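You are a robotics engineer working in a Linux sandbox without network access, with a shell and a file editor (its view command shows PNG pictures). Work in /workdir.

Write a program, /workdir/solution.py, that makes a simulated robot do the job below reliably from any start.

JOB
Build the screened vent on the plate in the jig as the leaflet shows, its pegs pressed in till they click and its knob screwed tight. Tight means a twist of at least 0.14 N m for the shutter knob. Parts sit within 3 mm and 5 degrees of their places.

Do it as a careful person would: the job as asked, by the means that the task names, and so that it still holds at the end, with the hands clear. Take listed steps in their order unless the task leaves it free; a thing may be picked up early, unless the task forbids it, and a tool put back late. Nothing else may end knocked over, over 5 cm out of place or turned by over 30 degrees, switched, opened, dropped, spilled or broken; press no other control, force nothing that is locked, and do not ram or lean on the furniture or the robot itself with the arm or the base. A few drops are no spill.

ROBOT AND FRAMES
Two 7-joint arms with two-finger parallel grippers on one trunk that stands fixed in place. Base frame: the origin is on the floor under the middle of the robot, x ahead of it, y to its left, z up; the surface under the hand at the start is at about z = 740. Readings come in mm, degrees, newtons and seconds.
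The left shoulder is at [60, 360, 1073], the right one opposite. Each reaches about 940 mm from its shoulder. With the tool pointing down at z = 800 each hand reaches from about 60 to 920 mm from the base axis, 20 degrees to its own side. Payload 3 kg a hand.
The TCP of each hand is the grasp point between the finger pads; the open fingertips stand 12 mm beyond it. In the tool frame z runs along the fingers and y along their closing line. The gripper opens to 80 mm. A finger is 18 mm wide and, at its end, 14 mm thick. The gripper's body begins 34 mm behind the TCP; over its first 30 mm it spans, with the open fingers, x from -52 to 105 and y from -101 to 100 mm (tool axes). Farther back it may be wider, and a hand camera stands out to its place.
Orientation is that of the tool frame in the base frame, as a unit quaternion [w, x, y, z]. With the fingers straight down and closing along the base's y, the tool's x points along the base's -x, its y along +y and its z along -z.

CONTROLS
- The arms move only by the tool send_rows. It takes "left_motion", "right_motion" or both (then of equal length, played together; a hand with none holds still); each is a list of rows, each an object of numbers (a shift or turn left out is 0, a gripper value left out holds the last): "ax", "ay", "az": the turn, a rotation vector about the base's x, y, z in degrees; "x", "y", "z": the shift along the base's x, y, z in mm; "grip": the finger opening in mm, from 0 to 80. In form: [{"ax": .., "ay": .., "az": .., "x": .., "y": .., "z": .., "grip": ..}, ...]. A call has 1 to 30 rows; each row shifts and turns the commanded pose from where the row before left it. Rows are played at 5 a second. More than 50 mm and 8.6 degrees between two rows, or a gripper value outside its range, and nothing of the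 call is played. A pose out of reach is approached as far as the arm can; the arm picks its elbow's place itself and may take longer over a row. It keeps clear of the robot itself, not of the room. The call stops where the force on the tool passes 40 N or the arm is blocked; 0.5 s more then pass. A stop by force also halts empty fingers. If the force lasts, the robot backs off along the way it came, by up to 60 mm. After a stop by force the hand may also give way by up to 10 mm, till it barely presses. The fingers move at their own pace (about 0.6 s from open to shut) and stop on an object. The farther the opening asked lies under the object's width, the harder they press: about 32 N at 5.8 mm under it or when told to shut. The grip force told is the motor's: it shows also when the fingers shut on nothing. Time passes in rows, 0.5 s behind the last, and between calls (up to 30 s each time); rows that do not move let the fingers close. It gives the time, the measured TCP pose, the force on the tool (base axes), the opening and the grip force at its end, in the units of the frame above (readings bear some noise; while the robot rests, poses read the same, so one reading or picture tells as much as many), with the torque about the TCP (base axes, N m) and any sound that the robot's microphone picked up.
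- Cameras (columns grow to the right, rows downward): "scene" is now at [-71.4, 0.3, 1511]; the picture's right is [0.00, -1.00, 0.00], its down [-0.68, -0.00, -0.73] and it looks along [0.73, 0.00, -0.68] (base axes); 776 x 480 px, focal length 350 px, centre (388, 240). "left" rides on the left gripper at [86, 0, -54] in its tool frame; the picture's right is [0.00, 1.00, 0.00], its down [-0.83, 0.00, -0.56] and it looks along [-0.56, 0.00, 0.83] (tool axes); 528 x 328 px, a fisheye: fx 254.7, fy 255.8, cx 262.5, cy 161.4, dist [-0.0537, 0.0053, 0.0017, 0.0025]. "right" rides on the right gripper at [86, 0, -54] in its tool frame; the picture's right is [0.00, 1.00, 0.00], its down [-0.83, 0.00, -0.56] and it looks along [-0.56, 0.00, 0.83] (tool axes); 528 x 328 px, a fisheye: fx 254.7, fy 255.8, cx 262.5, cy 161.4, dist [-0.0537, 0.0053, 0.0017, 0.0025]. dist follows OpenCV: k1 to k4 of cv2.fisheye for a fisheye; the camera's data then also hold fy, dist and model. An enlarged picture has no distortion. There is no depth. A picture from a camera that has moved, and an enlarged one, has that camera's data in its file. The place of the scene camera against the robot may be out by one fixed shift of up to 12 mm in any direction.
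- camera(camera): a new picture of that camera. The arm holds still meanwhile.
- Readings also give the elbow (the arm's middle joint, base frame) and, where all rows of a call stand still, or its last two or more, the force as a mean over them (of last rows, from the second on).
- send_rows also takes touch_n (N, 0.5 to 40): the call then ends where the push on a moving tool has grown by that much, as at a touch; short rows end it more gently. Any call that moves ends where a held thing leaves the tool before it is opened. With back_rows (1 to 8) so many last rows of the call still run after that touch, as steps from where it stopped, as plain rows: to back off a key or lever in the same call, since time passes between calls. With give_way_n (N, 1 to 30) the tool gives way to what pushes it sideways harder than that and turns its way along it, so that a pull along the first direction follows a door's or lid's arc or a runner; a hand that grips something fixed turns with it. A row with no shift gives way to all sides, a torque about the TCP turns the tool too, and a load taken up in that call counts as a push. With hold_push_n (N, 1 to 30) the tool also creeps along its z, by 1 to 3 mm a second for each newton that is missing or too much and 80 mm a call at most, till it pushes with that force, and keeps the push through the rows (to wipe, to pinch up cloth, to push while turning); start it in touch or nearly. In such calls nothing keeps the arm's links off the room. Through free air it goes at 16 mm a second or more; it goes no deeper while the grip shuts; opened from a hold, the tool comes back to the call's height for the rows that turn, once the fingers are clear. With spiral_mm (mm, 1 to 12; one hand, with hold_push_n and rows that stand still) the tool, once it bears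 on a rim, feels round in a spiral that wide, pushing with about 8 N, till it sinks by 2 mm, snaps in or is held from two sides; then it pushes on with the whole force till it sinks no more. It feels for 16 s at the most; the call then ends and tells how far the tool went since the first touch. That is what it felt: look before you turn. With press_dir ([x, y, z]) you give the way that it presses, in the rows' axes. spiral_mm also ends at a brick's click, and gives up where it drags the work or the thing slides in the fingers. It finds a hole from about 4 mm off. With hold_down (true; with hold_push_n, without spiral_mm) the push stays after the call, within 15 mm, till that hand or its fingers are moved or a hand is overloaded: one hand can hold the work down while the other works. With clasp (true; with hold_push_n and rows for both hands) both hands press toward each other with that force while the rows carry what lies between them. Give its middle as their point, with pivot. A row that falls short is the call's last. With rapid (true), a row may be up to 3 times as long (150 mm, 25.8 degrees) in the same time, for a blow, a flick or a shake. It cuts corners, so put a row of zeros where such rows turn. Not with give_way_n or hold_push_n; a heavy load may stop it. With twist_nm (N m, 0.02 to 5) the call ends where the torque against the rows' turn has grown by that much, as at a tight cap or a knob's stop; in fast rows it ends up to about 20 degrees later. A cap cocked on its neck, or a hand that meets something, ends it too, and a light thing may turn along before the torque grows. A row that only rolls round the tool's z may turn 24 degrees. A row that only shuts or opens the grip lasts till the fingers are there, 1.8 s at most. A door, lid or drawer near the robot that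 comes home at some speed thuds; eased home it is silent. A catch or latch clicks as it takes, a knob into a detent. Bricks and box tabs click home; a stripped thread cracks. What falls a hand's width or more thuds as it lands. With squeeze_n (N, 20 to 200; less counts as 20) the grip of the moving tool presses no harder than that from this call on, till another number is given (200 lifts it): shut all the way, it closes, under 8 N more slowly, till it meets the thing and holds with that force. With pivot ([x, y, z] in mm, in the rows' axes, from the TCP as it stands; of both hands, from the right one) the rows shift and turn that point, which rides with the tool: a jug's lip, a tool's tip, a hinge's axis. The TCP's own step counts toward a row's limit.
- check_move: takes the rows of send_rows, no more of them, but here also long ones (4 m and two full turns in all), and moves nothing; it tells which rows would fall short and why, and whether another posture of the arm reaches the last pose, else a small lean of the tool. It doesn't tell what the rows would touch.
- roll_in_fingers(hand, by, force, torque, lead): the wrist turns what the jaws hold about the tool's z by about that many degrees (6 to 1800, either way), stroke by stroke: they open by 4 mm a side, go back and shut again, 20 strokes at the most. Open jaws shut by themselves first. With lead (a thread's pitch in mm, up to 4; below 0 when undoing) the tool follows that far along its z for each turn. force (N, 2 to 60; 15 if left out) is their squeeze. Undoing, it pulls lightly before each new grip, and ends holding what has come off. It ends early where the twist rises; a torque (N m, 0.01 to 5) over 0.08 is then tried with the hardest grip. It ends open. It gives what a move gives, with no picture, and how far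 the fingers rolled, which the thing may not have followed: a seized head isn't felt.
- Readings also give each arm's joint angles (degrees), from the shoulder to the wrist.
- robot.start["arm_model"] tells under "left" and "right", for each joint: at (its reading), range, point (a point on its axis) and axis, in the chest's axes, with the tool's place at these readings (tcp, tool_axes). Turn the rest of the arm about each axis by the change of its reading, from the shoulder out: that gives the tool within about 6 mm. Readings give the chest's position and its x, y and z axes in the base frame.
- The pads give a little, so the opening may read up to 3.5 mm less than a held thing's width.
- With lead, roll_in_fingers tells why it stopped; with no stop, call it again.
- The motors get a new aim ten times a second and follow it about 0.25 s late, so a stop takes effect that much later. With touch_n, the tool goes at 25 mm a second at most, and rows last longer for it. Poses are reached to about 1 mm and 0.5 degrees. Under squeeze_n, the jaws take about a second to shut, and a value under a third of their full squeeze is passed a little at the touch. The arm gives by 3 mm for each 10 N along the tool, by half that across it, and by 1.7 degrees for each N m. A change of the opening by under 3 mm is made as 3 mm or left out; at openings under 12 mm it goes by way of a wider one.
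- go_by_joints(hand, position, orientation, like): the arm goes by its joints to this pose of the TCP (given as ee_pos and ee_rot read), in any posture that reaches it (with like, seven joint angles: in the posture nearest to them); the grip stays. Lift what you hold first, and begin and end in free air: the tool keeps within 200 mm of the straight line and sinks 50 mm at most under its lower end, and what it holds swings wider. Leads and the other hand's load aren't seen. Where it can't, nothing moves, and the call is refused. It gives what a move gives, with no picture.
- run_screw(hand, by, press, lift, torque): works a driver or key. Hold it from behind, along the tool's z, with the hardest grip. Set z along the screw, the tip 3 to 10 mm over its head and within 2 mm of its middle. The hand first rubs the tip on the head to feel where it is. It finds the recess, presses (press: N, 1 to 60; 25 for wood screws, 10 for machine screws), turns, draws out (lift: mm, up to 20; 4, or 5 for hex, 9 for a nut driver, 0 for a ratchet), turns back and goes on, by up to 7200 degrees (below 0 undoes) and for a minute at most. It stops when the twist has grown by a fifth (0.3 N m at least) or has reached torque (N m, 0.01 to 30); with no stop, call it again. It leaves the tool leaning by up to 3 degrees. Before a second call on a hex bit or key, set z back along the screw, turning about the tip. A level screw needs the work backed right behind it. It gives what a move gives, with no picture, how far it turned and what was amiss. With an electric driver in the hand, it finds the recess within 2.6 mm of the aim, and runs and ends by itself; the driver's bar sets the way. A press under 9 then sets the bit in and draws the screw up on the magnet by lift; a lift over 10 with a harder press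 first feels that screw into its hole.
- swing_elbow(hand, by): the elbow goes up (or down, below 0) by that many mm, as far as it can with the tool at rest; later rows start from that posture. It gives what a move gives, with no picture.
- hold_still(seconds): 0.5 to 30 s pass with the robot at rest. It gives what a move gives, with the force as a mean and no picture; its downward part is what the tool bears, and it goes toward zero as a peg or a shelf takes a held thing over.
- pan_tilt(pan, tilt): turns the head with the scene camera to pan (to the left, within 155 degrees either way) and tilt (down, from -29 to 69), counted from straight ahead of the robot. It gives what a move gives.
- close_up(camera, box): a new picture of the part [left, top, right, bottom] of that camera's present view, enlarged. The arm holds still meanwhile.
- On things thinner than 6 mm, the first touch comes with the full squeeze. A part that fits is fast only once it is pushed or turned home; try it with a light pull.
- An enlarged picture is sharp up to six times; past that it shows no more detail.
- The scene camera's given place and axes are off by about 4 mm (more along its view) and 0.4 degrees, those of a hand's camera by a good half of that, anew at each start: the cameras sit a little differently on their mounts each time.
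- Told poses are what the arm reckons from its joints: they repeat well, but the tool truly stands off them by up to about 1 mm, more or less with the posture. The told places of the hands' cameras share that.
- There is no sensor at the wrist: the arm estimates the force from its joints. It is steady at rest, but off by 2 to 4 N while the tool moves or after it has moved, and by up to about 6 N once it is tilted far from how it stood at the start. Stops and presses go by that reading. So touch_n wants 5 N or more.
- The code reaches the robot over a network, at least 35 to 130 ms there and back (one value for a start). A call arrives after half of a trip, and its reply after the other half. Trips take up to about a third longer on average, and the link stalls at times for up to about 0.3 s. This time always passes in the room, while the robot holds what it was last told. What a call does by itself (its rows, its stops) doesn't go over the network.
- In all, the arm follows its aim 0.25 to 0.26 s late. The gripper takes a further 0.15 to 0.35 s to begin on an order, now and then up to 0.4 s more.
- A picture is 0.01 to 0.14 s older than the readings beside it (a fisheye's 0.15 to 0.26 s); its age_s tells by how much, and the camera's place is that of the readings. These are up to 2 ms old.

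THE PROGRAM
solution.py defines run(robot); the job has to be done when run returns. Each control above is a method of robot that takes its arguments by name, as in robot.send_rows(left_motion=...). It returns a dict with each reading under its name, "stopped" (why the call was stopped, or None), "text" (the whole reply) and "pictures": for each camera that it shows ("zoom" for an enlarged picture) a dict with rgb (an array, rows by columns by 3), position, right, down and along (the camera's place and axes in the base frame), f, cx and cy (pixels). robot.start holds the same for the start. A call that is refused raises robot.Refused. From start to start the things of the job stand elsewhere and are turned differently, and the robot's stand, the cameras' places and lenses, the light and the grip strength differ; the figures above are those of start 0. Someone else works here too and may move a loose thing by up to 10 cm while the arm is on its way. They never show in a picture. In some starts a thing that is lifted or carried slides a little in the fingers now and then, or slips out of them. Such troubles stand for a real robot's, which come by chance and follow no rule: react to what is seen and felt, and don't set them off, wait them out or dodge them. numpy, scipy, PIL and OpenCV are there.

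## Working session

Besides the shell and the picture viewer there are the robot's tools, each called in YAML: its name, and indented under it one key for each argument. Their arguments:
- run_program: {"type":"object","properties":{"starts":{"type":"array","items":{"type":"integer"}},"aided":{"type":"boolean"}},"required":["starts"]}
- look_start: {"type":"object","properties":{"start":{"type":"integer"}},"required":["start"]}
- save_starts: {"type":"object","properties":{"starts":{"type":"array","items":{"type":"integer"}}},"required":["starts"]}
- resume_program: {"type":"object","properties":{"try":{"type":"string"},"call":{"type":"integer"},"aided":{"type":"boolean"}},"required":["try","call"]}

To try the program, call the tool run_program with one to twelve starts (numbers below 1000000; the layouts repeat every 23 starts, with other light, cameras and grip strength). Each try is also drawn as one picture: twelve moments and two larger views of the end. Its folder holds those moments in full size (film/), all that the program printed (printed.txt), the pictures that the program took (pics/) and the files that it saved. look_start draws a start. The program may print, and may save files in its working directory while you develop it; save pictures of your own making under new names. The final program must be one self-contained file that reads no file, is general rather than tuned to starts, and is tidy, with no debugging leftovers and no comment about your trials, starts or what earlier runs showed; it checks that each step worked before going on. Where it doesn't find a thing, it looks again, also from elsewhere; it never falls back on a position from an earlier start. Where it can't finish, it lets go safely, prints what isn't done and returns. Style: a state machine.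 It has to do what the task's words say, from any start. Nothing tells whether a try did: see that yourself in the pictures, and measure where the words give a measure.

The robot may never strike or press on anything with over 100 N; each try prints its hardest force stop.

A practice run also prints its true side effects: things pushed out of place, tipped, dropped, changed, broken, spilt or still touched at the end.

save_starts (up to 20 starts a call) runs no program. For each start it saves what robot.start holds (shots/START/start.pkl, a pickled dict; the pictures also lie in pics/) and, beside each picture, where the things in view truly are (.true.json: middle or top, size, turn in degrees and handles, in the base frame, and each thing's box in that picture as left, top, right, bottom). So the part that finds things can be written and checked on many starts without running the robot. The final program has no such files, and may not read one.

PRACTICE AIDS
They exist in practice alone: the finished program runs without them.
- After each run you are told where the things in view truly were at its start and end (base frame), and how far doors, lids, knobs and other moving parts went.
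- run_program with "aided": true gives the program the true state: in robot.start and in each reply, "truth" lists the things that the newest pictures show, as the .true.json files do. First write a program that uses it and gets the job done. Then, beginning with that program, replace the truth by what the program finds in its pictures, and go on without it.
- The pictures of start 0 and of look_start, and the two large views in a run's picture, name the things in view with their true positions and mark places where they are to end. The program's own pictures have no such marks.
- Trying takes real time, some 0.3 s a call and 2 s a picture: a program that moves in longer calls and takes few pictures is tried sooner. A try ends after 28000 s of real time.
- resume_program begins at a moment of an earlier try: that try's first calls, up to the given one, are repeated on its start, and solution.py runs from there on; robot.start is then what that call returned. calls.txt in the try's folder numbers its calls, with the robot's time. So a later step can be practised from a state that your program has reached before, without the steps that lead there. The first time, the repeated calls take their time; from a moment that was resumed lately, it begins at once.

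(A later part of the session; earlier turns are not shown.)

```bash
cd /workdir && cat src/a_geometry.py src/b_shapes.py
```

```text
"""Builds the screened vent on the plate in the jig: screen, shutter, two guides, four pegs, knob.

Things are found by fitting their edges in enlarged pictures. Grasps are chosen by reach and clearance.
Lengths are in mm and angles in degrees; a pose is a 4 x 4 matrix.
"""
import collections
import contextlib
import enum
import itertools
from typing import NamedTuple

import cv2
import numpy as np
from scipy import fft, ndimage
from scipy.spatial.transform import Rotation

# ---------------------------------------------------------------- geometry

X, Y, Z = np.eye(3)


def unit(v):
    return v / np.maximum(np.linalg.norm(v, axis=-1, keepdims=True), 1e-9)


def turn(vector):
    return Rotation.from_rotvec(np.asarray(vector, float), degrees=True).as_matrix()


def turn_vector(rotation):
    return Rotation.from_matrix(rotation).as_rotvec(degrees=True)


def pose(position=(0, 0, 0), rotation=np.eye(3)):
    result = np.eye(4)
    result[:3, :3], result[:3, 3] = rotation, position
    return result


def inverse(t):
    return pose(-t[:3, :3].T @ t[:3, 3], t[:3, :3].T)


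def apply(t, points):
    return np.asarray(points, float) @ t[:3, :3].T + t[:3, 3]


def shifted(t, shift):
    return pose(t[:3, 3] + shift, t[:3, :3])


def turned(t, vector, about):
    """The pose turned by a rotation vector about a point."""
    rotation = turn(vector)
    return pose(about + rotation @ (t[:3, 3] - about), rotation @ t[:3, :3])


def raised(poses, by):
    return pose(Z * by) @ poses


def dot(a, b):
    return np.sum(a * b, -1, keepdims=True)


def heading(v):
    return np.degrees(np.arctan2(v[..., 1], v[..., 0]))


def direction(angle):
    return np.array([np.cos(np.radians(angle)), np.sin(np.radians(angle)), 0.0])


def wrap(angle):
    return (angle + 180) % 360 - 180


def angle_between(a, b):
    return np.degrees(np.arccos(np.clip(unit(a) @ unit(b), -1, 1)))


def least_turn(a, b):
    """The smallest rotation vector that brings direction a to direction b."""
    return unit(np.cross(a, b)) * angle_between(a, b)


def between(a, b, shares, spin=0):
    """Poses on the way from a to b: a turn about the vertical (spin adds whole turns) and a tilt, side by side."""
    x, y, z, w = Rotation.from_matrix(b[:3, :3] @ a[:3, :3].T).as_quat()
    yaw = wrap(2 * np.degrees(np.arctan2(z, w))) + 360 * spin
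    tilt = turn_vector(turn(-Z * yaw) @ b[:3, :3] @ a[:3, :3].T)
    shares = np.reshape(shares, (-1, 1))
    poses = np.tile(np.eye(4), (len(shares), 1, 1))
    poses[:, :3, :3] = turn(shares * Z * yaw) @ turn(shares * tilt) @ a[:3, :3]
    poses[:, :3, 3] = a[:3, 3] + shares * (b[:3, 3] - a[:3, 3])
    return poses


def steps(poses):
    """The shifts and rotation vectors from each pose to the next."""
    poses = np.asarray(poses)
    return np.diff(poses[:, :3, 3], axis=0), turn_vector(poses[1:, :3, :3] @ poses[:-1, :3, :3].transpose(0, 2, 1))


def apart(a, b):
    """Distance and angle between two poses."""
    return tuple(float(np.linalg.norm(step)) for step in steps([a, b]))


class Boxes:
    """Oriented boxes: middles, axes (as columns) and half sizes."""

    def __init__(self, middle, axes, half):
        self.middle, self.axes, self.half = middle, axes, half

    @classmethod
    def spanning(cls, *spans):
        """Upright boxes, each given as (x0, x1, y0, y1, z0, z1)."""
        spans = np.array(spans, float).reshape(-1, 3, 2)
        return cls(spans.mean(2), np.tile(np.eye(3), (len(spans), 1, 1)), np.abs(np.diff(spans)[..., 0]) / 2)

    def __len__(self):
        return len(self.middle)

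    def __getitem__(self, which):
        return Boxes(self.middle[which], self.axes[which], self.half[which])

    def __add__(self, other):
        return Boxes(*(np.concatenate(pair) for pair in
                       ((self.middle, other.middle), (self.axes, other.axes), (self.half, other.half))))

    def at(self, t):
        return Boxes(apply(t, self.middle), t[:3, :3] @ self.axes, self.half)

    def grown(self, by):
        return Boxes(self.middle, self.axes, self.half + by)

    def corners(self):
        signs = np.array(list(itertools.product((-1, 1), repeat=3)))
        return self.middle[:, None] + np.einsum("bij,bkj->bki", self.axes, signs * self.half[:, None])

    def local(self, points):
        return np.einsum("pbi,bij->pbj", np.reshape(points, (-1, 1, 3)) - self.middle, self.axes)

    def distance(self, points):
        """Distance of every point from every box."""
        return np.linalg.norm(np.maximum(np.abs(self.local(points)) - self.half, 0), axis=2)

    def hide(self, points, eye):
        """Which of the points lie behind a box as seen from the eye."""
        start = self.local(points)
        way = self.local(eye) - start
        way[np.abs(way) < 1e-9] = 1e-9
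        a, b = (-self.half - start) / way, (self.half - start) / way
        enter, leave = np.minimum(a, b).max(2), np.maximum(a, b).min(2)
        return ((enter < leave) & (leave > 0) & (enter < 1)).any(1)

    def clearance(self, poses, others, horizon=30.0):
        """For each pose of these boxes, their least separation from the others, at most the horizon."""
        poses = np.reshape(poses, (-1, 4, 4))
        middle = (np.einsum("kij,bj->kbi", poses[:, :3, :3], self.middle) + poses[:, None, :3, 3]).reshape(-1, 3)
        axes = (poses[:, None, :3, :3] @ self.axes).reshape(-1, 3, 3)
        half = np.tile(self.half, (len(poses), 1))
        extent = np.einsum("bij,bj->bi", np.abs(axes), half)
        other_extent = np.einsum("bij,bj->bi", np.abs(others.axes), others.half)
        rough = (np.abs(middle[:, None] - others.middle) - extent[:, None] - other_extent).max(2)
        mine, theirs = np.nonzero(rough < horizon)
        a, b = axes[mine].transpose(0, 2, 1), others.axes[theirs].transpose(0, 2, 1)
        tests = unit(np.concatenate([a, b, np.cross(a[:, :, None], b[:, None]).reshape(-1, 9, 3)], 1))
        gap = (np.abs(tests @ (middle[mine] - others.middle[theirs])[..., None])
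               - np.abs(tests @ axes[mine]) @ half[mine, :, None]
               - np.abs(tests @ others.axes[theirs]) @ others.half[theirs, :, None])[..., 0]
        gap[np.linalg.norm(tests, axis=2) < 0.5] = -np.inf
        least = np.full(len(poses), float(horizon))
        np.minimum.at(least, mine // len(self), gap.max(1))
        return least


NOTHING = Boxes.spanning()


# ---------------------------------------------------------------- shapes


def line(a, b, spacing=3.0):
    """Points along an edge, with its direction."""
    a, b = np.array(a, float), np.array(b, float)
    count = max(2, int(np.linalg.norm(b - a) / spacing))
    points = a + (b - a) * ((np.arange(count) + 0.5) / count)[:, None]
    return np.hstack([points, np.tile(unit(b - a), (count, 1))])


def rectangle(x0, x1, y0, y1, z, spacing=3.0):
    corners = [(x0, y0, z), (x1, y0, z), (x1, y1, z), (x0, y1, z)]
    return np.vstack([line(corners[i - 1], corners[i], spacing) for i in range(4)])


def ring(x, y, z, radius, count=16):
    angles = np.arange(count) * 2 * np.pi / count
    c, s, zero = np.cos(angles), np.sin(angles), np.zeros(count)
    return np.stack([x + radius * c, y + radius * s, z + zero, -s, c, zero], 1)


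def block(x0, x1, y0, y1, z0, z1, spacing=3.0):
    return np.vstack([rectangle(x0, x1, y0, y1, z, spacing) for z in (z0, z1)]
                     + [line((x, y, z0), (x, y, z1), spacing) for x in (x0, x1) for y in (y0, y1)])


class Shape:
    """A rigid thing: the boxes that hold it, its edges, and the (z, radius) profile of a turned part of it."""

    def __init__(self, name, boxes, edges=(), profile=(), screens=None):
        self.name, self.boxes = name, boxes
        self.edges = np.vstack([np.zeros((0, 6)), *edges])
        self.profile = np.reshape(profile, (-1, 2)).astype(float)
        self.turned = len(self.profile) > 0
        self.screens = (boxes if screens is None else screens).grown(-0.15)
        self.radius = np.linalg.norm(boxes.corners(), axis=2).max()

    def outline(self, eye):
        """The points and directions of the edges that show from an eye in the shape's own frame."""
        edges = np.vstack([self.edges, *self._turned_edges(eye)])
        hidden = self.screens.hide(edges[:, :3], eye)
        if self.turned:
            rays = edges[:, None, :3] + unit(eye - edges[:, :3])[:, None] * np.geomspace(0.7, 45, 22)[:, None]
            radius = np.interp(rays[..., 2], *self.profile.T, left=0, right=0)
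            hidden |= (np.hypot(rays[..., 0], rays[..., 1]) < radius - 0.12).any(1)
        return edges[~hidden, :3], edges[~hidden, 3:]

    def _turned_edges(self, eye):
        """The rings that are sharp or lie on the silhouette, and the silhouette's lines between them."""
        normals = np.vstack([(-1, 0), unit(np.diff(self.profile, axis=0))[:, ::-1] * [-1, 1], (1, 0)])
        for (z, radius), below, above in zip(self.profile, normals, normals[1:]):
            edge = ring(0, 0, z, radius, int(radius * 4) + 4)
            sight = np.column_stack([np.full(len(edge), eye[2] - z), edge[:, :2] @ eye[:2] / radius - radius])
            yield edge[((sight @ below) * (sight @ above) < 0) | (below @ above < 0.5)]
        for (z0, r0), (z1, r1) in zip(self.profile, self.profile[1:]):
            cosine = (r0 + (r1 - r0) / (z1 - z0) * (eye[2] - z0)) / max(np.hypot(*eye[:2]), 1e-6)
            if abs(cosine) < 1 and z1 - z0 > 1:
                for side in (-1, 1):
                    out = direction(heading(eye) + side * np.degrees(np.arccos(cosine)))
                    yield line(out * r0 + Z * z0, out * r1 + Z * z1, 1.2)


SIDES = (-1, 1)
SLOTS = (-57.5, -23.7, 23.7, 57.5)
HOLE_X, HOLE_Y = 43.0, 85.0
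SCREEN_THICK, SHUTTER_THICK, STUD_HIGH, GUIDE_THICK = 5.0, 11.0, 11.0, 18.0
GUIDE_HOLE = 3.5
PEG_HEAD, PEG_LONG = 12.0, 42.0
KNOB_HIGH, KNOB_WAIST = 37.0, 28.0

# The jig's frame lies in the middle of the plate's top, x across the plate and away from the robot.
PLATE_HIGH = 28.0
POSTS = [span for a in SIDES for b in SIDES for span in
         ((a * 57.8, a * 70, b * 70, b * 122.3, -16, 10), (a * 29.5, a * 70, b * 110.3, b * 122.3, -16, 10))]
JIG = Shape(
    "jig",
    Boxes.spanning((-88, 88, -140, 140, -PLATE_HIGH, -16), (-57.5, 57.5, -110, 110, -16, 0), *POSTS),
    [rectangle(-57.5, 57.5, -110, 110, 0), rectangle(-88, 88, -140, 140, -16, 6),
     rectangle(-23.6, 23.6, -75.6, 75.6, 0)]
    + [ring(a * HOLE_X, b * HOLE_Y, 0, 4.1) for a in SIDES for b in SIDES]
    + [rectangle(-17.8, 17.8, y - 7.8, y + 7.8, -5.5) for y in SLOTS],
    screens=Boxes.spanning((-88, 88, -140, 140, -PLATE_HIGH, -16), *POSTS,
                           *[(a * 23.6, a * 57.5, -110, 110, -16, 0) for a in SIDES],
                           *[(-57.5, 57.5, b * 75.6, b * 110, -16, 0) for b in SIDES]))

# The other frames lie in the middle of the thing's underside, x along its length.
RACK = Shape("rack", Boxes.spanning((-85, 85, -14, 14, 0, 28), (-100, 100, -14, 14, 0, 6)),
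             [rectangle(-85, 85, -14, 14, 28), rectangle(-100, 100, -14, 14, 6)]
             + [ring(x, 0, 28, 4.6, 10) for x in (-67.5, -22.5, 22.5, 67.5)])
STAND = Shape("stand", Boxes.spanning((-80, 80, -45, 45, 0, 5), *[(-72, 72, a * 24, a * 36, 5, 14) for a in SIDES]),
              [rectangle(-80, 80, -45, 45, 5)] + [rectangle(-72, 72, a * 24, a * 36, 14, 6) for a in SIDES])
LEAFLET_LEAN = pose(rotation=turn(Y * 26))
LEAFLET = Shape("leaflet", Boxes.spanning((-8, 8, -212, 212, 0, 300)).at(LEAFLET_LEAN),
                [line(*apply(LEAFLET_LEAN, [(0, y0, z0), (0, y1, z1)]), 5) for y0, z0, y1, z1 in
                 [(-202, 0, 202, 0), (-194, 7, 194, 7), (-194, 136, 194, 136)]
                 + [(y, 7, y, 136) for y in (-202, -194, -97, 0, 97, 194, 202)]], screens=NOTHING)
SCREEN = Shape("screen", Boxes.spanning((-75, 75, -23, 23, 0, SCREEN_THICK)),
               [block(-75, 75, -23, 23, 0, SCREEN_THICK), rectangle(-70, 70, -18, 18, SCREEN_THICK)])
SHUTTER = Shape("shutter",
                Boxes.spanning((-85, 85, -27, 27, 0, SHUTTER_THICK),
                               (-3, 3, -3, 3, SHUTTER_THICK, SHUTTER_THICK + STUD_HIGH)),
                [block(-85, 85, -27, 27, 0, SHUTTER_THICK)]
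                + [rectangle(x - 8, x + 8, -18, 18, SHUTTER_THICK) for x in SLOTS])
GUIDE = Shape("guide", Boxes.spanning((-110, 110, -18, 18, 0, GUIDE_THICK)),
              [rectangle(-109.7, 109.7, -17.65, 17.65, GUIDE_THICK), line((-110, 18, 0), (110, 18, 0)),
               line((-102, -18, 11.3), (102, -18, 11.3))]
              + [line((x, y, 0), (x, y, GUIDE_THICK)) for x in (-110, 110) for y in (-18, 18)]
              + [line((x, -18, 0), (x, 18, 0)) for x in (-110, 110)]
              + [ring(a * HOLE_Y, GUIDE_HOLE, GUIDE_THICK, 4.5, 24) for a in SIDES])
KNOB = Shape("knob", Boxes.spanning((-11, 11, -11, 11, 0, 18), (-15.5, 15.5, -15.5, 15.5, 18, KNOB_HIGH)),
             profile=[(0, 11), (17, 10), (22.5, 15.5), (33.5, 15.5), (KNOB_HIGH, 11)], screens=NOTHING)

# A peg's frame lies in the middle of its head, z pointing away from its tip.
PEG_TIP = PEG_LONG - PEG_HEAD / 2
PEG = Shape("peg", Boxes.spanning((-8, 8, -8, 8, -6, 6), (-4, 4, -4, 4, -PEG_TIP, -6)),
            profile=[(-PEG_TIP, 2.6), (1.6 - PEG_TIP, 4), (-6.01, 4), (-6, 8), (3.6, 8), (6, 5.6)], screens=NOTHING)
PARTS = SCREEN, SHUTTER, GUIDE, KNOB, PEG

GUIDE_X = 39.5
GUIDE_SEATS = [pose(X * side * GUIDE_X, turn(Z * -side * 90)) for side in SIDES]
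JIG_WITH_GUIDES = Shape(
    "jig with guides", sum((GUIDE.boxes.at(seat) for seat in GUIDE_SEATS), JIG.screens.grown(0.15)),
    [JIG.edges] + [np.hstack([apply(seat, GUIDE.edges[:, :3]), GUIDE.edges[:, 3:] @ seat[:3, :3].T])
                   for seat in GUIDE_SEATS])

# The hand's shapes are given in the tool frame.
CAMERA_MOUNT = pose((85.6, 0, -55), turn(Y * -34.23) @ np.column_stack([Y, -X, Z]))
PALM = Boxes.spanning((-20, 20, -102, 102, -50, -34), (-31, 31, -104, 104, -125, -50), (-53, -28, -18, 18, -85, -44))
WRIST = Boxes.spanning((-50, 50, -85, 85, -190, -113), (-70, 70, -70, 70, -290, -190))
CAMERA_BODY = (Boxes.spanning((-15, 15, -14, 14, -27, 0)).at(CAMERA_MOUNT)
               + Boxes.spanning((20, 80, -6, 6, -98, -68)))


def finger_boxes(gap):
    steps = ((8.8, 0, 14, -6.4, 9), (6, 0, 14, 9, 11.5), (10, 7, 20, -15, -6.4), (10.5, 10, 25.5, -36, -15))
    return Boxes.spanning(*[(-wide, wide, side * (gap / 2 + y0), side * (gap / 2 + y1), z0, z1)
                            for wide, y0, y1, z0, z1 in steps for side in SIDES])


def hand_boxes(gap):
    return finger_boxes(gap) + PALM + WRIST + CAMERA_BODY


def finger_shape(gap):
    """The edges of the fingertips, in the frame of the hand's camera."""
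    ends = np.array([((8.75, 0.5, -6.3), (8.75, 7.3, -6.3)), ((-8.75, 0.5, -6.3), (-8.75, 7.3, -6.3)),
                     ((7.7, 8.22, -6.3), (-7.7, 8.22, -6.3)), ((8.7, 9.2, -5.8), (8.7, 9.2, 6.7)),
                     ((8.2, 0.5, 9.1), (8.2, 12, 9.1)), ((8.7, 14.04, -5.8), (8.7, 14.04, 6.7))]) + Y * gap / 2
    seen = inverse(CAMERA_MOUNT)
    return Shape("fingers", finger_boxes(gap).at(seen),
                 [line(*apply(seen, pair * [1, side, 1]), 0.5) for pair in ends for side in SIDES], screens=NOTHING)
```

```bash
cd /workdir && dev/st 031; W=200 dev/lg 031_start14 95 285 | grep -v "^ *[0-9]* *>" | head -90
```

```text
031_start14: 0:SURVEY [J121] [J132] 158:SCREEN 187 201 206:SHUTTER 231 236:CLEAR [T279] 280 [T284] 285 [T289] 290 [T294] 295 [T299] 300 [T304] 305 [T309] 310 [T314] 315 [T319] 
031_start15: 0:SURVEY 117:SCREEN 142 157 163:SHUTTER 208 214:CLEAR 232 232:FAR_GUIDE 257 264:NEAR_GUIDE 301 362 367:PEGS 389 402 407 428 439 445 465 478 483 523 534 539 539:KNOB 563 568:TIGHTEN 675:CHECK 692 
031_start16: 0:SURVEY 80:SCREEN [F116] 128 143 148:SHUTTER 169 195 201:CLEAR 220 228 248 248:FAR_GUIDE 274 281:NEAR_GUIDE 322 327:PEGS 353 365 370 415 427 433 475 487 493 534 545 550 550:KNOB [T576] 582 612 618:TIGHTEN 738:CHECK 753 
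031_start17: 0:SURVEY 78:SCREEN 103 119 125:SHUTTER 146 152:CLEAR 171 189 189:FAR_GUIDE 221 275 280:NEAR_GUIDE 316 322:PEGS 344 356 361 384 396 401 420 432 437 479 490 495 495:KNOB 534 539:TIGHTEN 654:CHECK 
031_start18: 0:SURVEY 77:SCREEN 99 105:SHUTTER 126 134:CLEAR [T144] 146 [T157] 159 196 196:FAR_GUIDE 227 234:NEAR_GUIDE 295 300:PEGS 322 333 339 363 374 379 400 410 416 438 449 454 454:KNOB 475 480:TIGHTEN 602:CHECK 617 
031_start19: 0:SURVEY 94:SCREEN 116 129 134:SHUTTER 157 163:CLEAR 184 184:FAR_GUIDE 211 218:NEAR_GUIDE 256 261:PEGS 284 295 300 321 334 340 385 397 402 [T463] 464 [T514] 515 [T567] 568 [T619] 620 [T671] 672 [T722] 723 [T774] 775 [T826] 827 
 0 STATE SURVEY
 95 adopt peg <695.2 252.8 759.4 y-43.7 z[0.65, -0.63, 0.43]>
 95 = False 
 101 adopt peg <605.2 134.9 769.8 y18.3 z[0.94, 0.31, 0.14]>
 105 seen Fit 0.55/0.58 <602.8 129.4 755.5 y17.3 z[0.94, 0.29, 0.19]> both Fit 0.47/0.52 <600.2 129.5 750.0 y19.3 z[0.91, 0.32, 0.25]> [584.0, 124.0, 747.0] yaw143.0 tilt82 [734.0, 759.0]
 105 = False 
 105 = False 
 125 adopt peg <691.9 258.2 751.6 y-46.3 z[0.69, -0.72, 0.1]>
 125 = False 
 158 = False (20s)
 158 STATE SCREEN
 162 seen Fit 0.83/0.82 <811.5 188.6 752.8 y-0.1> both Fit 0.78/0.75 <811.4 188.4 753.1 y-0.2> [810.0, 188.0, 756.0] yaw0.0 tilt0 [754.0, 759.0]
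 162 tight 0.0
 162 = plan_direct Plan 4.3 left g<-57.5 0.0 14.5 y-180.0 z[0.5, 0.0, -0.87]> op55 goal<810.6 -30.9 766.8 y-89.9> 
 162 pick screen<811.4 188.4 753.1 y-0.2> Plan 4.3 left g<-57.5 0.0 14.5 y-180.0 z[0.5, 0.0, -0.87]> op55 goal<810.6 -30.9 766.8 y-89.9>
 165 = see_thing Fit 0.80/0.77 <811.6 188.5 753.0 y-0.1> 
 169 = see_thing Fit 0.75/0.73 <811.3 188.1 752.7 y-0.2> 
 171 = see_thing Fit 0.75/0.73 <811.0 188.0 752.5 y-0.1> 
 173 = see_thing Fit 0.75/0.74 <811.1 188.0 752.6 y-0.2> 
 176 held Fit 0.75/0.74 <810.2 188.1 777.7 y0.0 z[-0.01, 0.0, 1.0]> moved <-0.3 0.4 0.7 y0.3 z[-0.01, -0.0, 1.0]>
 179 held Fit 0.70/0.64 <810.7 -30.3 792.2 y-89.6 z[-0.01, 0.0, 1.0]> moved <-1.1 -0.1 -0.2 y0.1 z[0.0, -0.01, 1.0]>
 179 = see_thing Fit 0.23/0.84 <809.9 -30.9 768.0 y-0.2> 
 179 lack [ -0.78 -0.59 -19.39] [ 1.6 0.84 19.61]
 181 held Fit 0.72/0.69 <810.5 -31.4 773.1 y-90.1 z[-0.01, -0.01, 1.0]> moved <0.4 0.0 0.0 y-0.0 z[0.01, -0.01, 1.0]>
 181 = see_thing Fit 0.20/0.90 <810.5 -31.2 767.6 y-0.2> 
 181 lack [ 0.04 0.22 -0.73] [0.09 0.26 1.71]
 183 held Fit 0.72/0.70 <810.7 -31.2 772.2 y-90.1 z[-0.01, -0.01, 1.0]> moved <0.2 0.0 0.2 y-0.0>
 183 = see_thing Fit 0.19/0.94 <810.6 -31.3 767.4 y-0.1> 
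 183 lack [-0.04 -0.11 0.09] [0.07 0.14 0.78]
 184 height 2.5
 185 let_go left 55.00
 187 STATE SCREEN
 193 holds Fit 0.71/0.75 <812.0 -32.0 767.4 y-90.0> [1. 1.3 5. ] plate [ 0.4 0.2 -0.1] [811.0, -32.0, 770.0] yaw-90.0 tilt0 [768.0, 773.0]
 193 plan_at <811.6 -32.2 772.5 y0.0> [screen<811.6 -32.2 767.5 y-89.9>]
 197 touch <814.4 -31.2 786.2 y29.8 z[0.18, 0.1, -0.98]> <813.9 -30.9 784.7 y30.0 z[0.18, 0.1, -0.98]>
 199 dragged <812.2 -29.2 784.2 y29.8 z[0.18, 0.1, -0.98]> [ 0.1 0.5 -1. ] [810.0, -31.0, 768.0] yaw-90.0 tilt2 [762.0, 773.0]
 200 rubbed <812.8 -29.7 783.0 y29.8 z[0.18, 0.1, -0.98]> [ 0.4 2. -1.2] [809.0, -31.0, 765.0] yaw-90.0 tilt0 [762.0, 767.0]
 201 STATE SCREEN
 206 holds Fit 0.75/0.77 <810.1 -31.1 762.0 y-89.9> [0.9 0.4 0.6] plate [0.2 0.1 0.1] [809.0, -31.0, 765.0] yaw-90.0 tilt0 [762.0, 767.0]
 206 STATE SHUTTER
 213 seen Fit 0.73/0.75 <794.7 359.5 747.7 y-268.3 z[0.01, 0.09, 1.0]> both Fit 0.66/0.69 <794.5 359.7 746.6 y-268.3 z[0.03, 0.09, 0.99]> [793.0, 361.0, 759.0] yaw-88.0 tilt6 [740.0, 779.0]
 213 tight 0.0
 213 = plan_direct Plan 3.5 left g<49.4 0.0 15.7 y0.0 z[-0.5, 0.0, -0.87]> op63 goal<809.4 -30.9 768.0 y-269.9> 
 213 pick shutter<794.5 359.7 746.6 y-268.3 z[0.03, 0.09, 0.99]> Plan 3.5 left g<49.4 0.0 15.7 y0.0 z[-0.5, 0.0, -0.87]> op63 goal<809.4 -30.9 768.0 y-269.9>
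 216 = see_thing Fit 0.74/0.76 <793.2 359.1 746.7 y-268.3 z[0.03, 0.09, 1.0]> 
 222 held Fit 0.77/0.79 <793.3 358.9 771.4 y-268.1 z[-0.0, 0.09, 1.0]> moved <1.2 -0.2 0.0 y0.1 z[-0.01, 0.03, 1.0]>
 224 held Fit 0.73/0.77 <810.4 -32.7 792.7 y-269.7 z[-0.01, -0.0, 1.0]> moved <0.0 -0.1 0.1 y0.0 z[0.0, 0.01, 1.0]>
 224 = see_thing Fit 0.74/0.80 <810.5 -30.8 767.5 y-0.3> 
 224 lack [ -0.99 1.94 -21.21] [ 1.99 2.22 21.56]
 226 held Fit 0.76/0.79 <809.4 -30.3 771.9 y89.8> moved <-0.0 0.0 0.0 y0.0>
 226 = see_thing Fit 0.58/0.89 <810.4 -31.3 767.3 y-0.2> 
 226 lack [-0.26 -1.05 -0.57] [0.4 1.09 0.64]
 228 held Fit 0.80/0.82 <809.1 -31.2 771.6 y89.8> moved <0.1 0.0 -0.0 y-0.0>
 228 = see_thing Fit 0.20/0.89 <810.4 -31.4 767.4 y-0.2> 
 228 lack [ 0.01 -0.23 -0.12] [0.13 0.27 0.22]
 229 height 1.1
 229 let_go left 63.00
 231 STATE SHUTTER
 236 holds Fit 0.67/0.68 <809.7 -31.4 767.2 y89.8> [0.5 0.7 0.7] plate [ 0.4 0.2 -0.1] [809.0, -31.0, 779.0] yaw-90.0 tilt0 [768.0, 790.0]
 236 STATE CLEAR
 236 search knob 1 [810.6, -30.9, 762.6]
 236 sweep knob 1 [810.6, -30.9, 762.6]
 236 search peg 4 [810.6, -30.9, 762.6]
 245 adopt peg <815.0 153.9 748.0 y-185.4 z[-0.99, 0.09, 0.11]>
 251 seen Fit 0.37/0.41 <839.7 148.2 765.4 y-90.4 z[-0.01, -0.98, 0.18]> both Fit 0.21/0.21 <838.4 151.8 783.2 y-90.6 z[-0.01, -0.99, 0.13]> [680.0, 266.0, 747.0] yaw80.0 tilt82 [734.0, 759.0]
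 251 = False 
 251 = False 
 251 adopt peg <767.6 310.4 748.0 y-266.0 z[-0.07, 0.97, 0.23]>
 253 = False 
 253 = False 
 253 adopt peg <567.7 114.2 748.0 y-171.4 z[-0.98, -0.15, 0.15]>
 255 = False 
 255 = False 
 255 adopt peg <707.9 -143.9 748.0 y-228.3 z[-0.65, 0.73, 0.21]>
 258 = False 
 258 = False 
 258 sweep peg 4 [810.6, -30.9, 762.6]
 261 adopt peg <682.6 -86.5 778.6 y-87.9 z[0.03, -0.86, 0.5]>
 265 = False 
 265 = False 
 271 adopt peg <704.8 -140.5 747.6 y-217.4 z[-0.79, 0.61, -0.05]>
 275 seen Fit 0.51/0.54 <706.8 -142.5 746.9 y-218.7 z[-0.72, 0.58, -0.37]> both Fit 0.54/0.56 <707.6 -143.0 749.5 y-218.6 z[-0.71, 0.57, -0.4]> [718.0, -151.0, 754.0] yaw-174.0 tilt113 [736.0, 772.0]
 279 seen Fit 0.53/0.56 <707.0 -142.5 747.6 y-218.9 z[-0.72, 0.58, -0.38]> both Fit 0.57/0.59 <707.6 -142.9 749.8 y-218.8 z[-0.71, 0.57, -0.4]> [718.0, -151.0, 754.0] yaw-174.0 tilt113 [736.0, 772.0]
 279 tight 3.0
 279 = plan_by_stages Plan inf left g<-9.9 1.2 -20.7 y-8.3 z[0.98, -0.17, -0.09]> op23 goal<480.0 -55.0 748.0 y30.0 z[0.86, 0.5, 0.14]> 
 279 TROUBLE the peg cannot be taken where it lies
 280 STATE CLEAR
 280 search knob 1 [810.6, -30.9, 762.6]
 280 sweep knob 1 [810.6, -30.9, 762.6]
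 280 search peg 4 [810.6, -30.9, 762.6]
```

```bash
cd /workdir && W=220 dev/lg 031_start19 400 475 | head -70; cat /tmp/w/t4.py
```

```text
 0 STATE SURVEY
 402 holds Fit 0.73/0.77 <766.8 -116.0 792.3 y0.0> [0.5 0.3 1.2] plate [-1. 1.3 -0.9] [767.0, -115.0, 777.0] yaw-167.0 tilt1 [756.0, 799.0]
 402 STATE PEGS
 409 seen Fit 0.38/0.40 <642.5 35.3 744.7 y85.3 z[0.08, 0.99, 0.14]> both Fit 0.37/0.39 <643.7 35.5 748.7 y84.8 z[0.09, 0.99, 0.14]> [643.0, 21.0, 747.0] yaw-151.0 tilt82 [734.0, 759.0]
 409 tight 2.2
 409 = plan_direct Plan inf left g<-5.8 0.0 2.5 y-180.0 z[0.87, 0.0, -0.5]> op22 goal<767.0 52.6 808.0 y20.0> 
 409 = plan_by_stages Plan 2.5 left g<-7.1 0.5 -14.0 y-237.8 z[0.99, 0.0, -0.14]> op52 goal<480.0 -110.0 748.0 y90.0 z[0.0, 0.99, 0.14]> 
 409 pick peg<643.6 35.4 748.0 y84.7 z[0.09, 0.99, 0.14]> Plan 2.5 left g<-7.1 0.5 -14.0 y-237.8 z[0.99, 0.0, -0.14]> op52 goal<480.0 -110.0 748.0 y90.0 z[0.0, 0.99, 0.14]>
 411 = see_thing Fit 0.31/0.44 <642.7 35.8 748.1 y84.7 z[0.09, 0.99, 0.14]> 
 413 > left 6 {'touch_n': 12} [640.9, 21.1, 764.8] F [-0.5, -0.6, 0.9] T [0.09, 0.03, 0.14] gap 52.0 
 414 > left 8 {'touch_n': 9} [641.0, 20.9, 754.2] F [-1.2, -0.2, 1.1] T [0.34, -0.07, 0.11] gap 52.0 
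 417 held Fit 0.40/0.44 <640.0 36.0 771.7 y84.7 z[0.09, 0.99, 0.14]> moved <2.1 3.1 -0.7 y-0.0>
 417 set_down Plan 2.5 left g<-7.1 0.5 -14.0 y-237.8 z[0.99, 0.0, -0.14]> op52 goal<480.0 -110.0 748.0 y90.0 z[0.0, 0.99, 0.14]>
 419 > left 7 {'touch_n': 12} [482.8, -124.6, 763.3] F [0.4, -0.6, 0.9] T [0.19, 0.17, 0.27] gap 41.6 
 420 > left 8 {'touch_n': 6} [482.5, -124.9, 756.1] F [-0.5, -2.6, 2.3] T [0.3, -0.03, 0.12] gap 41.6 
 420 let_go left 55.91
 427 seen Fit 0.64/0.72 <487.9 -111.0 749.1 y86.1 z[0.07, 0.99, 0.14]> both Fit 0.63/0.69 <487.4 -111.3 748.1 y86.2 z[0.07, 0.99, 0.14]> [487.0, -126.0, 747.0] yaw-35.0 tilt82 [734.0, 759.0]
 427 tight 0.0
 427 = plan_direct Plan 0.2 left g<-5.8 0.0 3.1 y-180.0 z[0.81, 0.0, -0.59]> op26 goal<767.0 52.6 808.0 y20.0> 
 427 pick peg<487.4 -111.3 748.0 y86.2 z[0.07, 0.99, 0.14]> Plan 0.2 left g<-5.8 0.0 3.1 y-180.0 z[0.81, 0.0, -0.59]> op26 goal<767.0 52.6 808.0 y20.0>
 431 = see_thing Fit 0.23/0.22 <487.7 -113.6 748.4 y86.4 z[0.06, 0.99, 0.14]> 
 431 = False 
 436 seen Fit 0.65/0.72 <487.7 -111.1 748.6 y86.1 z[0.07, 0.99, 0.14]> both Fit 0.63/0.68 <487.4 -111.0 748.3 y86.2 z[0.07, 0.99, 0.14]> [487.0, -126.0, 747.0] yaw-35.0 tilt82 [734.0, 759.0]
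 436 tight 0.0
 436 = plan_direct Plan 0.2 left g<-5.8 0.0 3.1 y-180.0 z[0.81, 0.0, -0.59]> op26 goal<767.0 52.6 808.0 y20.0> 
 436 pick peg<487.3 -111.0 748.0 y86.2 z[0.07, 0.99, 0.14]> Plan 0.2 left g<-5.8 0.0 3.1 y-180.0 z[0.81, 0.0, -0.59]> op26 goal<767.0 52.6 808.0 y20.0>
 439 = see_thing Fit 0.22/0.21 <487.7 -113.1 748.4 y85.9 z[0.07, 0.99, 0.14]> 
 439 = False 
 444 seen Fit 0.64/0.72 <487.5 -111.6 748.7 y86.2 z[0.07, 0.99, 0.14]> both Fit 0.68/0.72 <488.1 -111.5 750.0 y85.7 z[0.08, 0.98, 0.16]> [487.0, -126.0, 747.0] yaw-35.0 tilt82 [734.0, 759.0]
 444 tight 0.0
 444 = plan_direct Plan 0.0 left g<-5.8 0.0 3.1 y-180.0 z[0.81, 0.0, -0.59]> op26 goal<767.0 52.6 808.0 y20.0> 
 444 pick peg<488.1 -111.5 750.0 y85.6 z[0.08, 0.98, 0.16]> Plan 0.0 left g<-5.8 0.0 3.1 y-180.0 z[0.81, 0.0, -0.59]> op26 goal<767.0 52.6 808.0 y20.0>
 447 = see_thing Fit 0.23/0.23 <487.8 -111.8 749.5 y85.6 z[0.08, 0.98, 0.17]> 
 447 = False 
 452 seen Fit 0.65/0.71 <486.2 -111.7 746.3 y87.0 z[0.05, 0.99, 0.11]> both Fit 0.57/0.62 <488.1 -111.4 749.7 y86.3 z[0.06, 0.99, 0.14]> [487.0, -126.0, 747.0] yaw-35.0 tilt82 [734.0, 759.0]
 452 tight 0.0
 452 = plan_direct Plan 0.2 left g<-5.8 0.0 3.1 y-180.0 z[0.81, 0.0, -0.59]> op26 goal<767.0 52.6 808.0 y20.0> 
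 452 pick peg<487.5 -111.2 748.0 y86.0 z[0.07, 0.99, 0.14]> Plan 0.2 left g<-5.8 0.0 3.1 y-180.0 z[0.81, 0.0, -0.59]> op26 goal<767.0 52.6 808.0 y20.0>
 455 = see_thing Fit 0.24/0.24 <487.6 -113.3 748.5 y85.8 z[0.07, 0.99, 0.14]> 
 455 = False 
 460 seen Fit 0.67/0.71 <486.4 -111.7 746.2 y87.0 z[0.05, 0.99, 0.11]> both Fit 0.65/0.69 <488.2 -111.1 749.8 y85.5 z[0.08, 0.98, 0.17]> [487.0, -126.0, 747.0] yaw-35.0 tilt82 [734.0, 759.0]
 460 tight 0.0
 460 = plan_direct Plan 0.0 left g<-5.8 0.0 3.1 y-180.0 z[0.81, 0.0, -0.59]> op26 goal<767.0 52.6 808.0 y20.0> 
 460 pick peg<488.2 -111.1 749.8 y85.5 z[0.08, 0.98, 0.17]> Plan 0.0 left g<-5.8 0.0 3.1 y-180.0 z[0.81, 0.0, -0.59]> op26 goal<767.0 52.6 808.0 y20.0>
 463 = see_thing Fit 0.26/0.27 <487.8 -112.2 749.4 y85.6 z[0.08, 0.98, 0.17]> 
 463 = False 
 463 TROUBLE the peg could not be taken
 464 STATE PEGS
 469 seen Fit 0.66/0.72 <488.4 -111.2 749.6 y85.6 z[0.08, 0.98, 0.16]> both Fit 0.59/0.65 <487.2 -111.7 747.2 y86.2 z[0.06, 0.99, 0.14]> [487.0, -126.0, 747.0] yaw-35.0 tilt82 [734.0, 759.0]
 469 tight 0.0
 469 = plan_direct Plan 0.2 left g<-5.8 0.0 3.1 y-180.0 z[0.81, 0.0, -0.59]> op26 goal<767.0 52.6 808.0 y20.0> 
 469 pick peg<487.5 -111.9 748.0 y86.3 z[0.06, 0.99, 0.14]> Plan 0.2 left g<-5.8 0.0 3.1 y-180.0 z[0.81, 0.0, -0.59]> op26 goal<767.0 52.6 808.0 y20.0>
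 472 = see_thing Fit 0.22/0.22 <487.4 -114.6 748.3 y86.1 z[0.07, 0.99, 0.14]> 
 472 = False 
import sys,time; sys.path.insert(0,'/workdir/dev')
from harness import *
j=load('029_start7',177,None); H=j.handling
for k in (2,3,3):
    p=j.bench.all(PEG)[k]
    t0=time.time(); print(fmt(p),fmt(H.plan_push(p)),time.time()-t0)
    if k==3: print([(round(heading(w)),r,round(c,1)) for w,r,c in H.free_runs(p)]); j.bench.things.remove(j.bench.all(GUIDE)[0])
```

```bash
cd /workdir && W=200 dev/lg 031_start19 826 2000 | tail -22; cat dev/pics.py; python dev/pics.py 031_start19 3 480 426-440; ls runs/031_start19/v | sed -n '1,400p' | awk -F. '$1>=424 && $1<=440' | tr '\n' ' '
```

```text
 852 = False 
 858 seen Fit 0.61/0.69 <487.0 -111.4 748.4 y86.3 z[0.06, 0.99, 0.14]> both Fit 0.59/0.63 <488.0 -111.3 750.1 y86.4 z[0.06, 0.99, 0.14]> [487.0, -126.0, 747.0] yaw-35.0 tilt82 [734.0, 759.0]
 858 tight 0.0
 858 = plan_direct Plan 0.2 left g<-5.8 0.0 3.1 y-180.0 z[0.81, 0.0, -0.59]> op26 goal<767.0 52.6 808.0 y20.0> 
 858 pick peg<487.5 -111.0 748.0 y85.7 z[0.07, 0.99, 0.14]> Plan 0.2 left g<-5.8 0.0 3.1 y-180.0 z[0.81, 0.0, -0.59]> op26 goal<767.0 52.6 808.0 y20.0>
 861 = see_thing Fit 0.27/0.26 <487.6 -113.4 748.8 y85.7 z[0.08, 0.99, 0.14]> 
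 861 = False 
 866 seen Fit 0.59/0.68 <487.5 -111.3 748.6 y86.2 z[0.07, 0.99, 0.14]> both Fit 0.64/0.68 <488.4 -111.0 750.5 y85.6 z[0.08, 0.98, 0.17]> [487.0, -126.0, 747.0] yaw-35.0 tilt82 [734.0, 759.0]
 866 tight 0.0
 866 = plan_direct Plan 0.0 left g<-5.8 0.0 3.1 y-180.0 z[0.81, 0.0, -0.59]> op26 goal<767.0 52.6 808.0 y20.0> 
 866 pick peg<488.4 -111.0 750.5 y85.5 z[0.08, 0.98, 0.17]> Plan 0.0 left g<-5.8 0.0 3.1 y-180.0 z[0.81, 0.0, -0.59]> op26 goal<767.0 52.6 808.0 y20.0>
 869 = see_thing Fit 0.28/0.30 <487.7 -111.8 749.8 y85.6 z[0.08, 0.98, 0.17]> 
 871 > left 6 {'touch_n': 12} [488.1, -109.1, 768.8] F [1.5, -0.5, 0.2] T [0.27, 0.21, -0.09] gap 25.5 
 872 > left 9 {'touch_n': 9} [488.1, -110.3, 756.0] F [-1.2, 0.6, -0.3] T [0.09, 0.02, 0.09] gap 25.5 
 875 held Fit 0.65/0.77 <487.2 -112.8 774.0 y85.4 z[0.08, 0.98, 0.17]> moved <0.5 -0.0 -0.7 y-0.0>
 877 held Fit 0.28/0.40 <747.3 44.8 834.1 y20.0> moved <-0.0 -0.0 0.4 y0.0>
 877 = see_thing Fit 0.66/0.65 <770.1 -31.5 768.0 y-269.8> 
 878 > left 6 {'touch_n': 8} [760.2, 52.2, 829.7] F [-0.4, -3.8, 1.2] T [0.44, -0.08, 0.22] gap 14.8 
 879 > left 4 {'touch_n': 8} [760.1, 51.2, 828.8] F [-0.4, -2.3, 1.6] T [0.32, 0.16, 0.25] gap 14.8 
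 880 > left 13 {'touch_n': 6} [760.4, 51.6, 812.5] F [0.5, -1.2, 2.3] T [0.34, 0.36, 0.29] gap 14.8 stopped in row 13 (left hand): the force on the tool changed by as much as was asked; the commanded 
 880 height 1.0
 880 let_go left
import sys,glob,os; sys.path.insert(0,'/workdir/dev')
from core import *
d=glob.glob('/workdir/runs/%s*'%sys.argv[1])[0]; cols=int(sys.argv[2]); size=int(sys.argv[3])
F=sorted(glob.glob(d+'/v/*.jpg')); sel=[]
for a in sys.argv[4:]:
    lo,hi=(a.split('-')+[a])[:2]; sel+=[f for f in F if int(lo)<=int(f[-8:-4])<=int(hi)]
if os.path.exists('/tmp/a.png'): os.remove('/tmp/a.png')
W('/tmp/a.png',tile([cv2.imread(f)[...,::-1] for f in sel],cols,size))
0425.jpg 0425.pkl 0427.jpg 0427.pkl 0431.jpg 0431.pkl 0434.jpg 0434.pkl 0436.jpg 0436.pkl 0439.jpg 0439.pkl 
```

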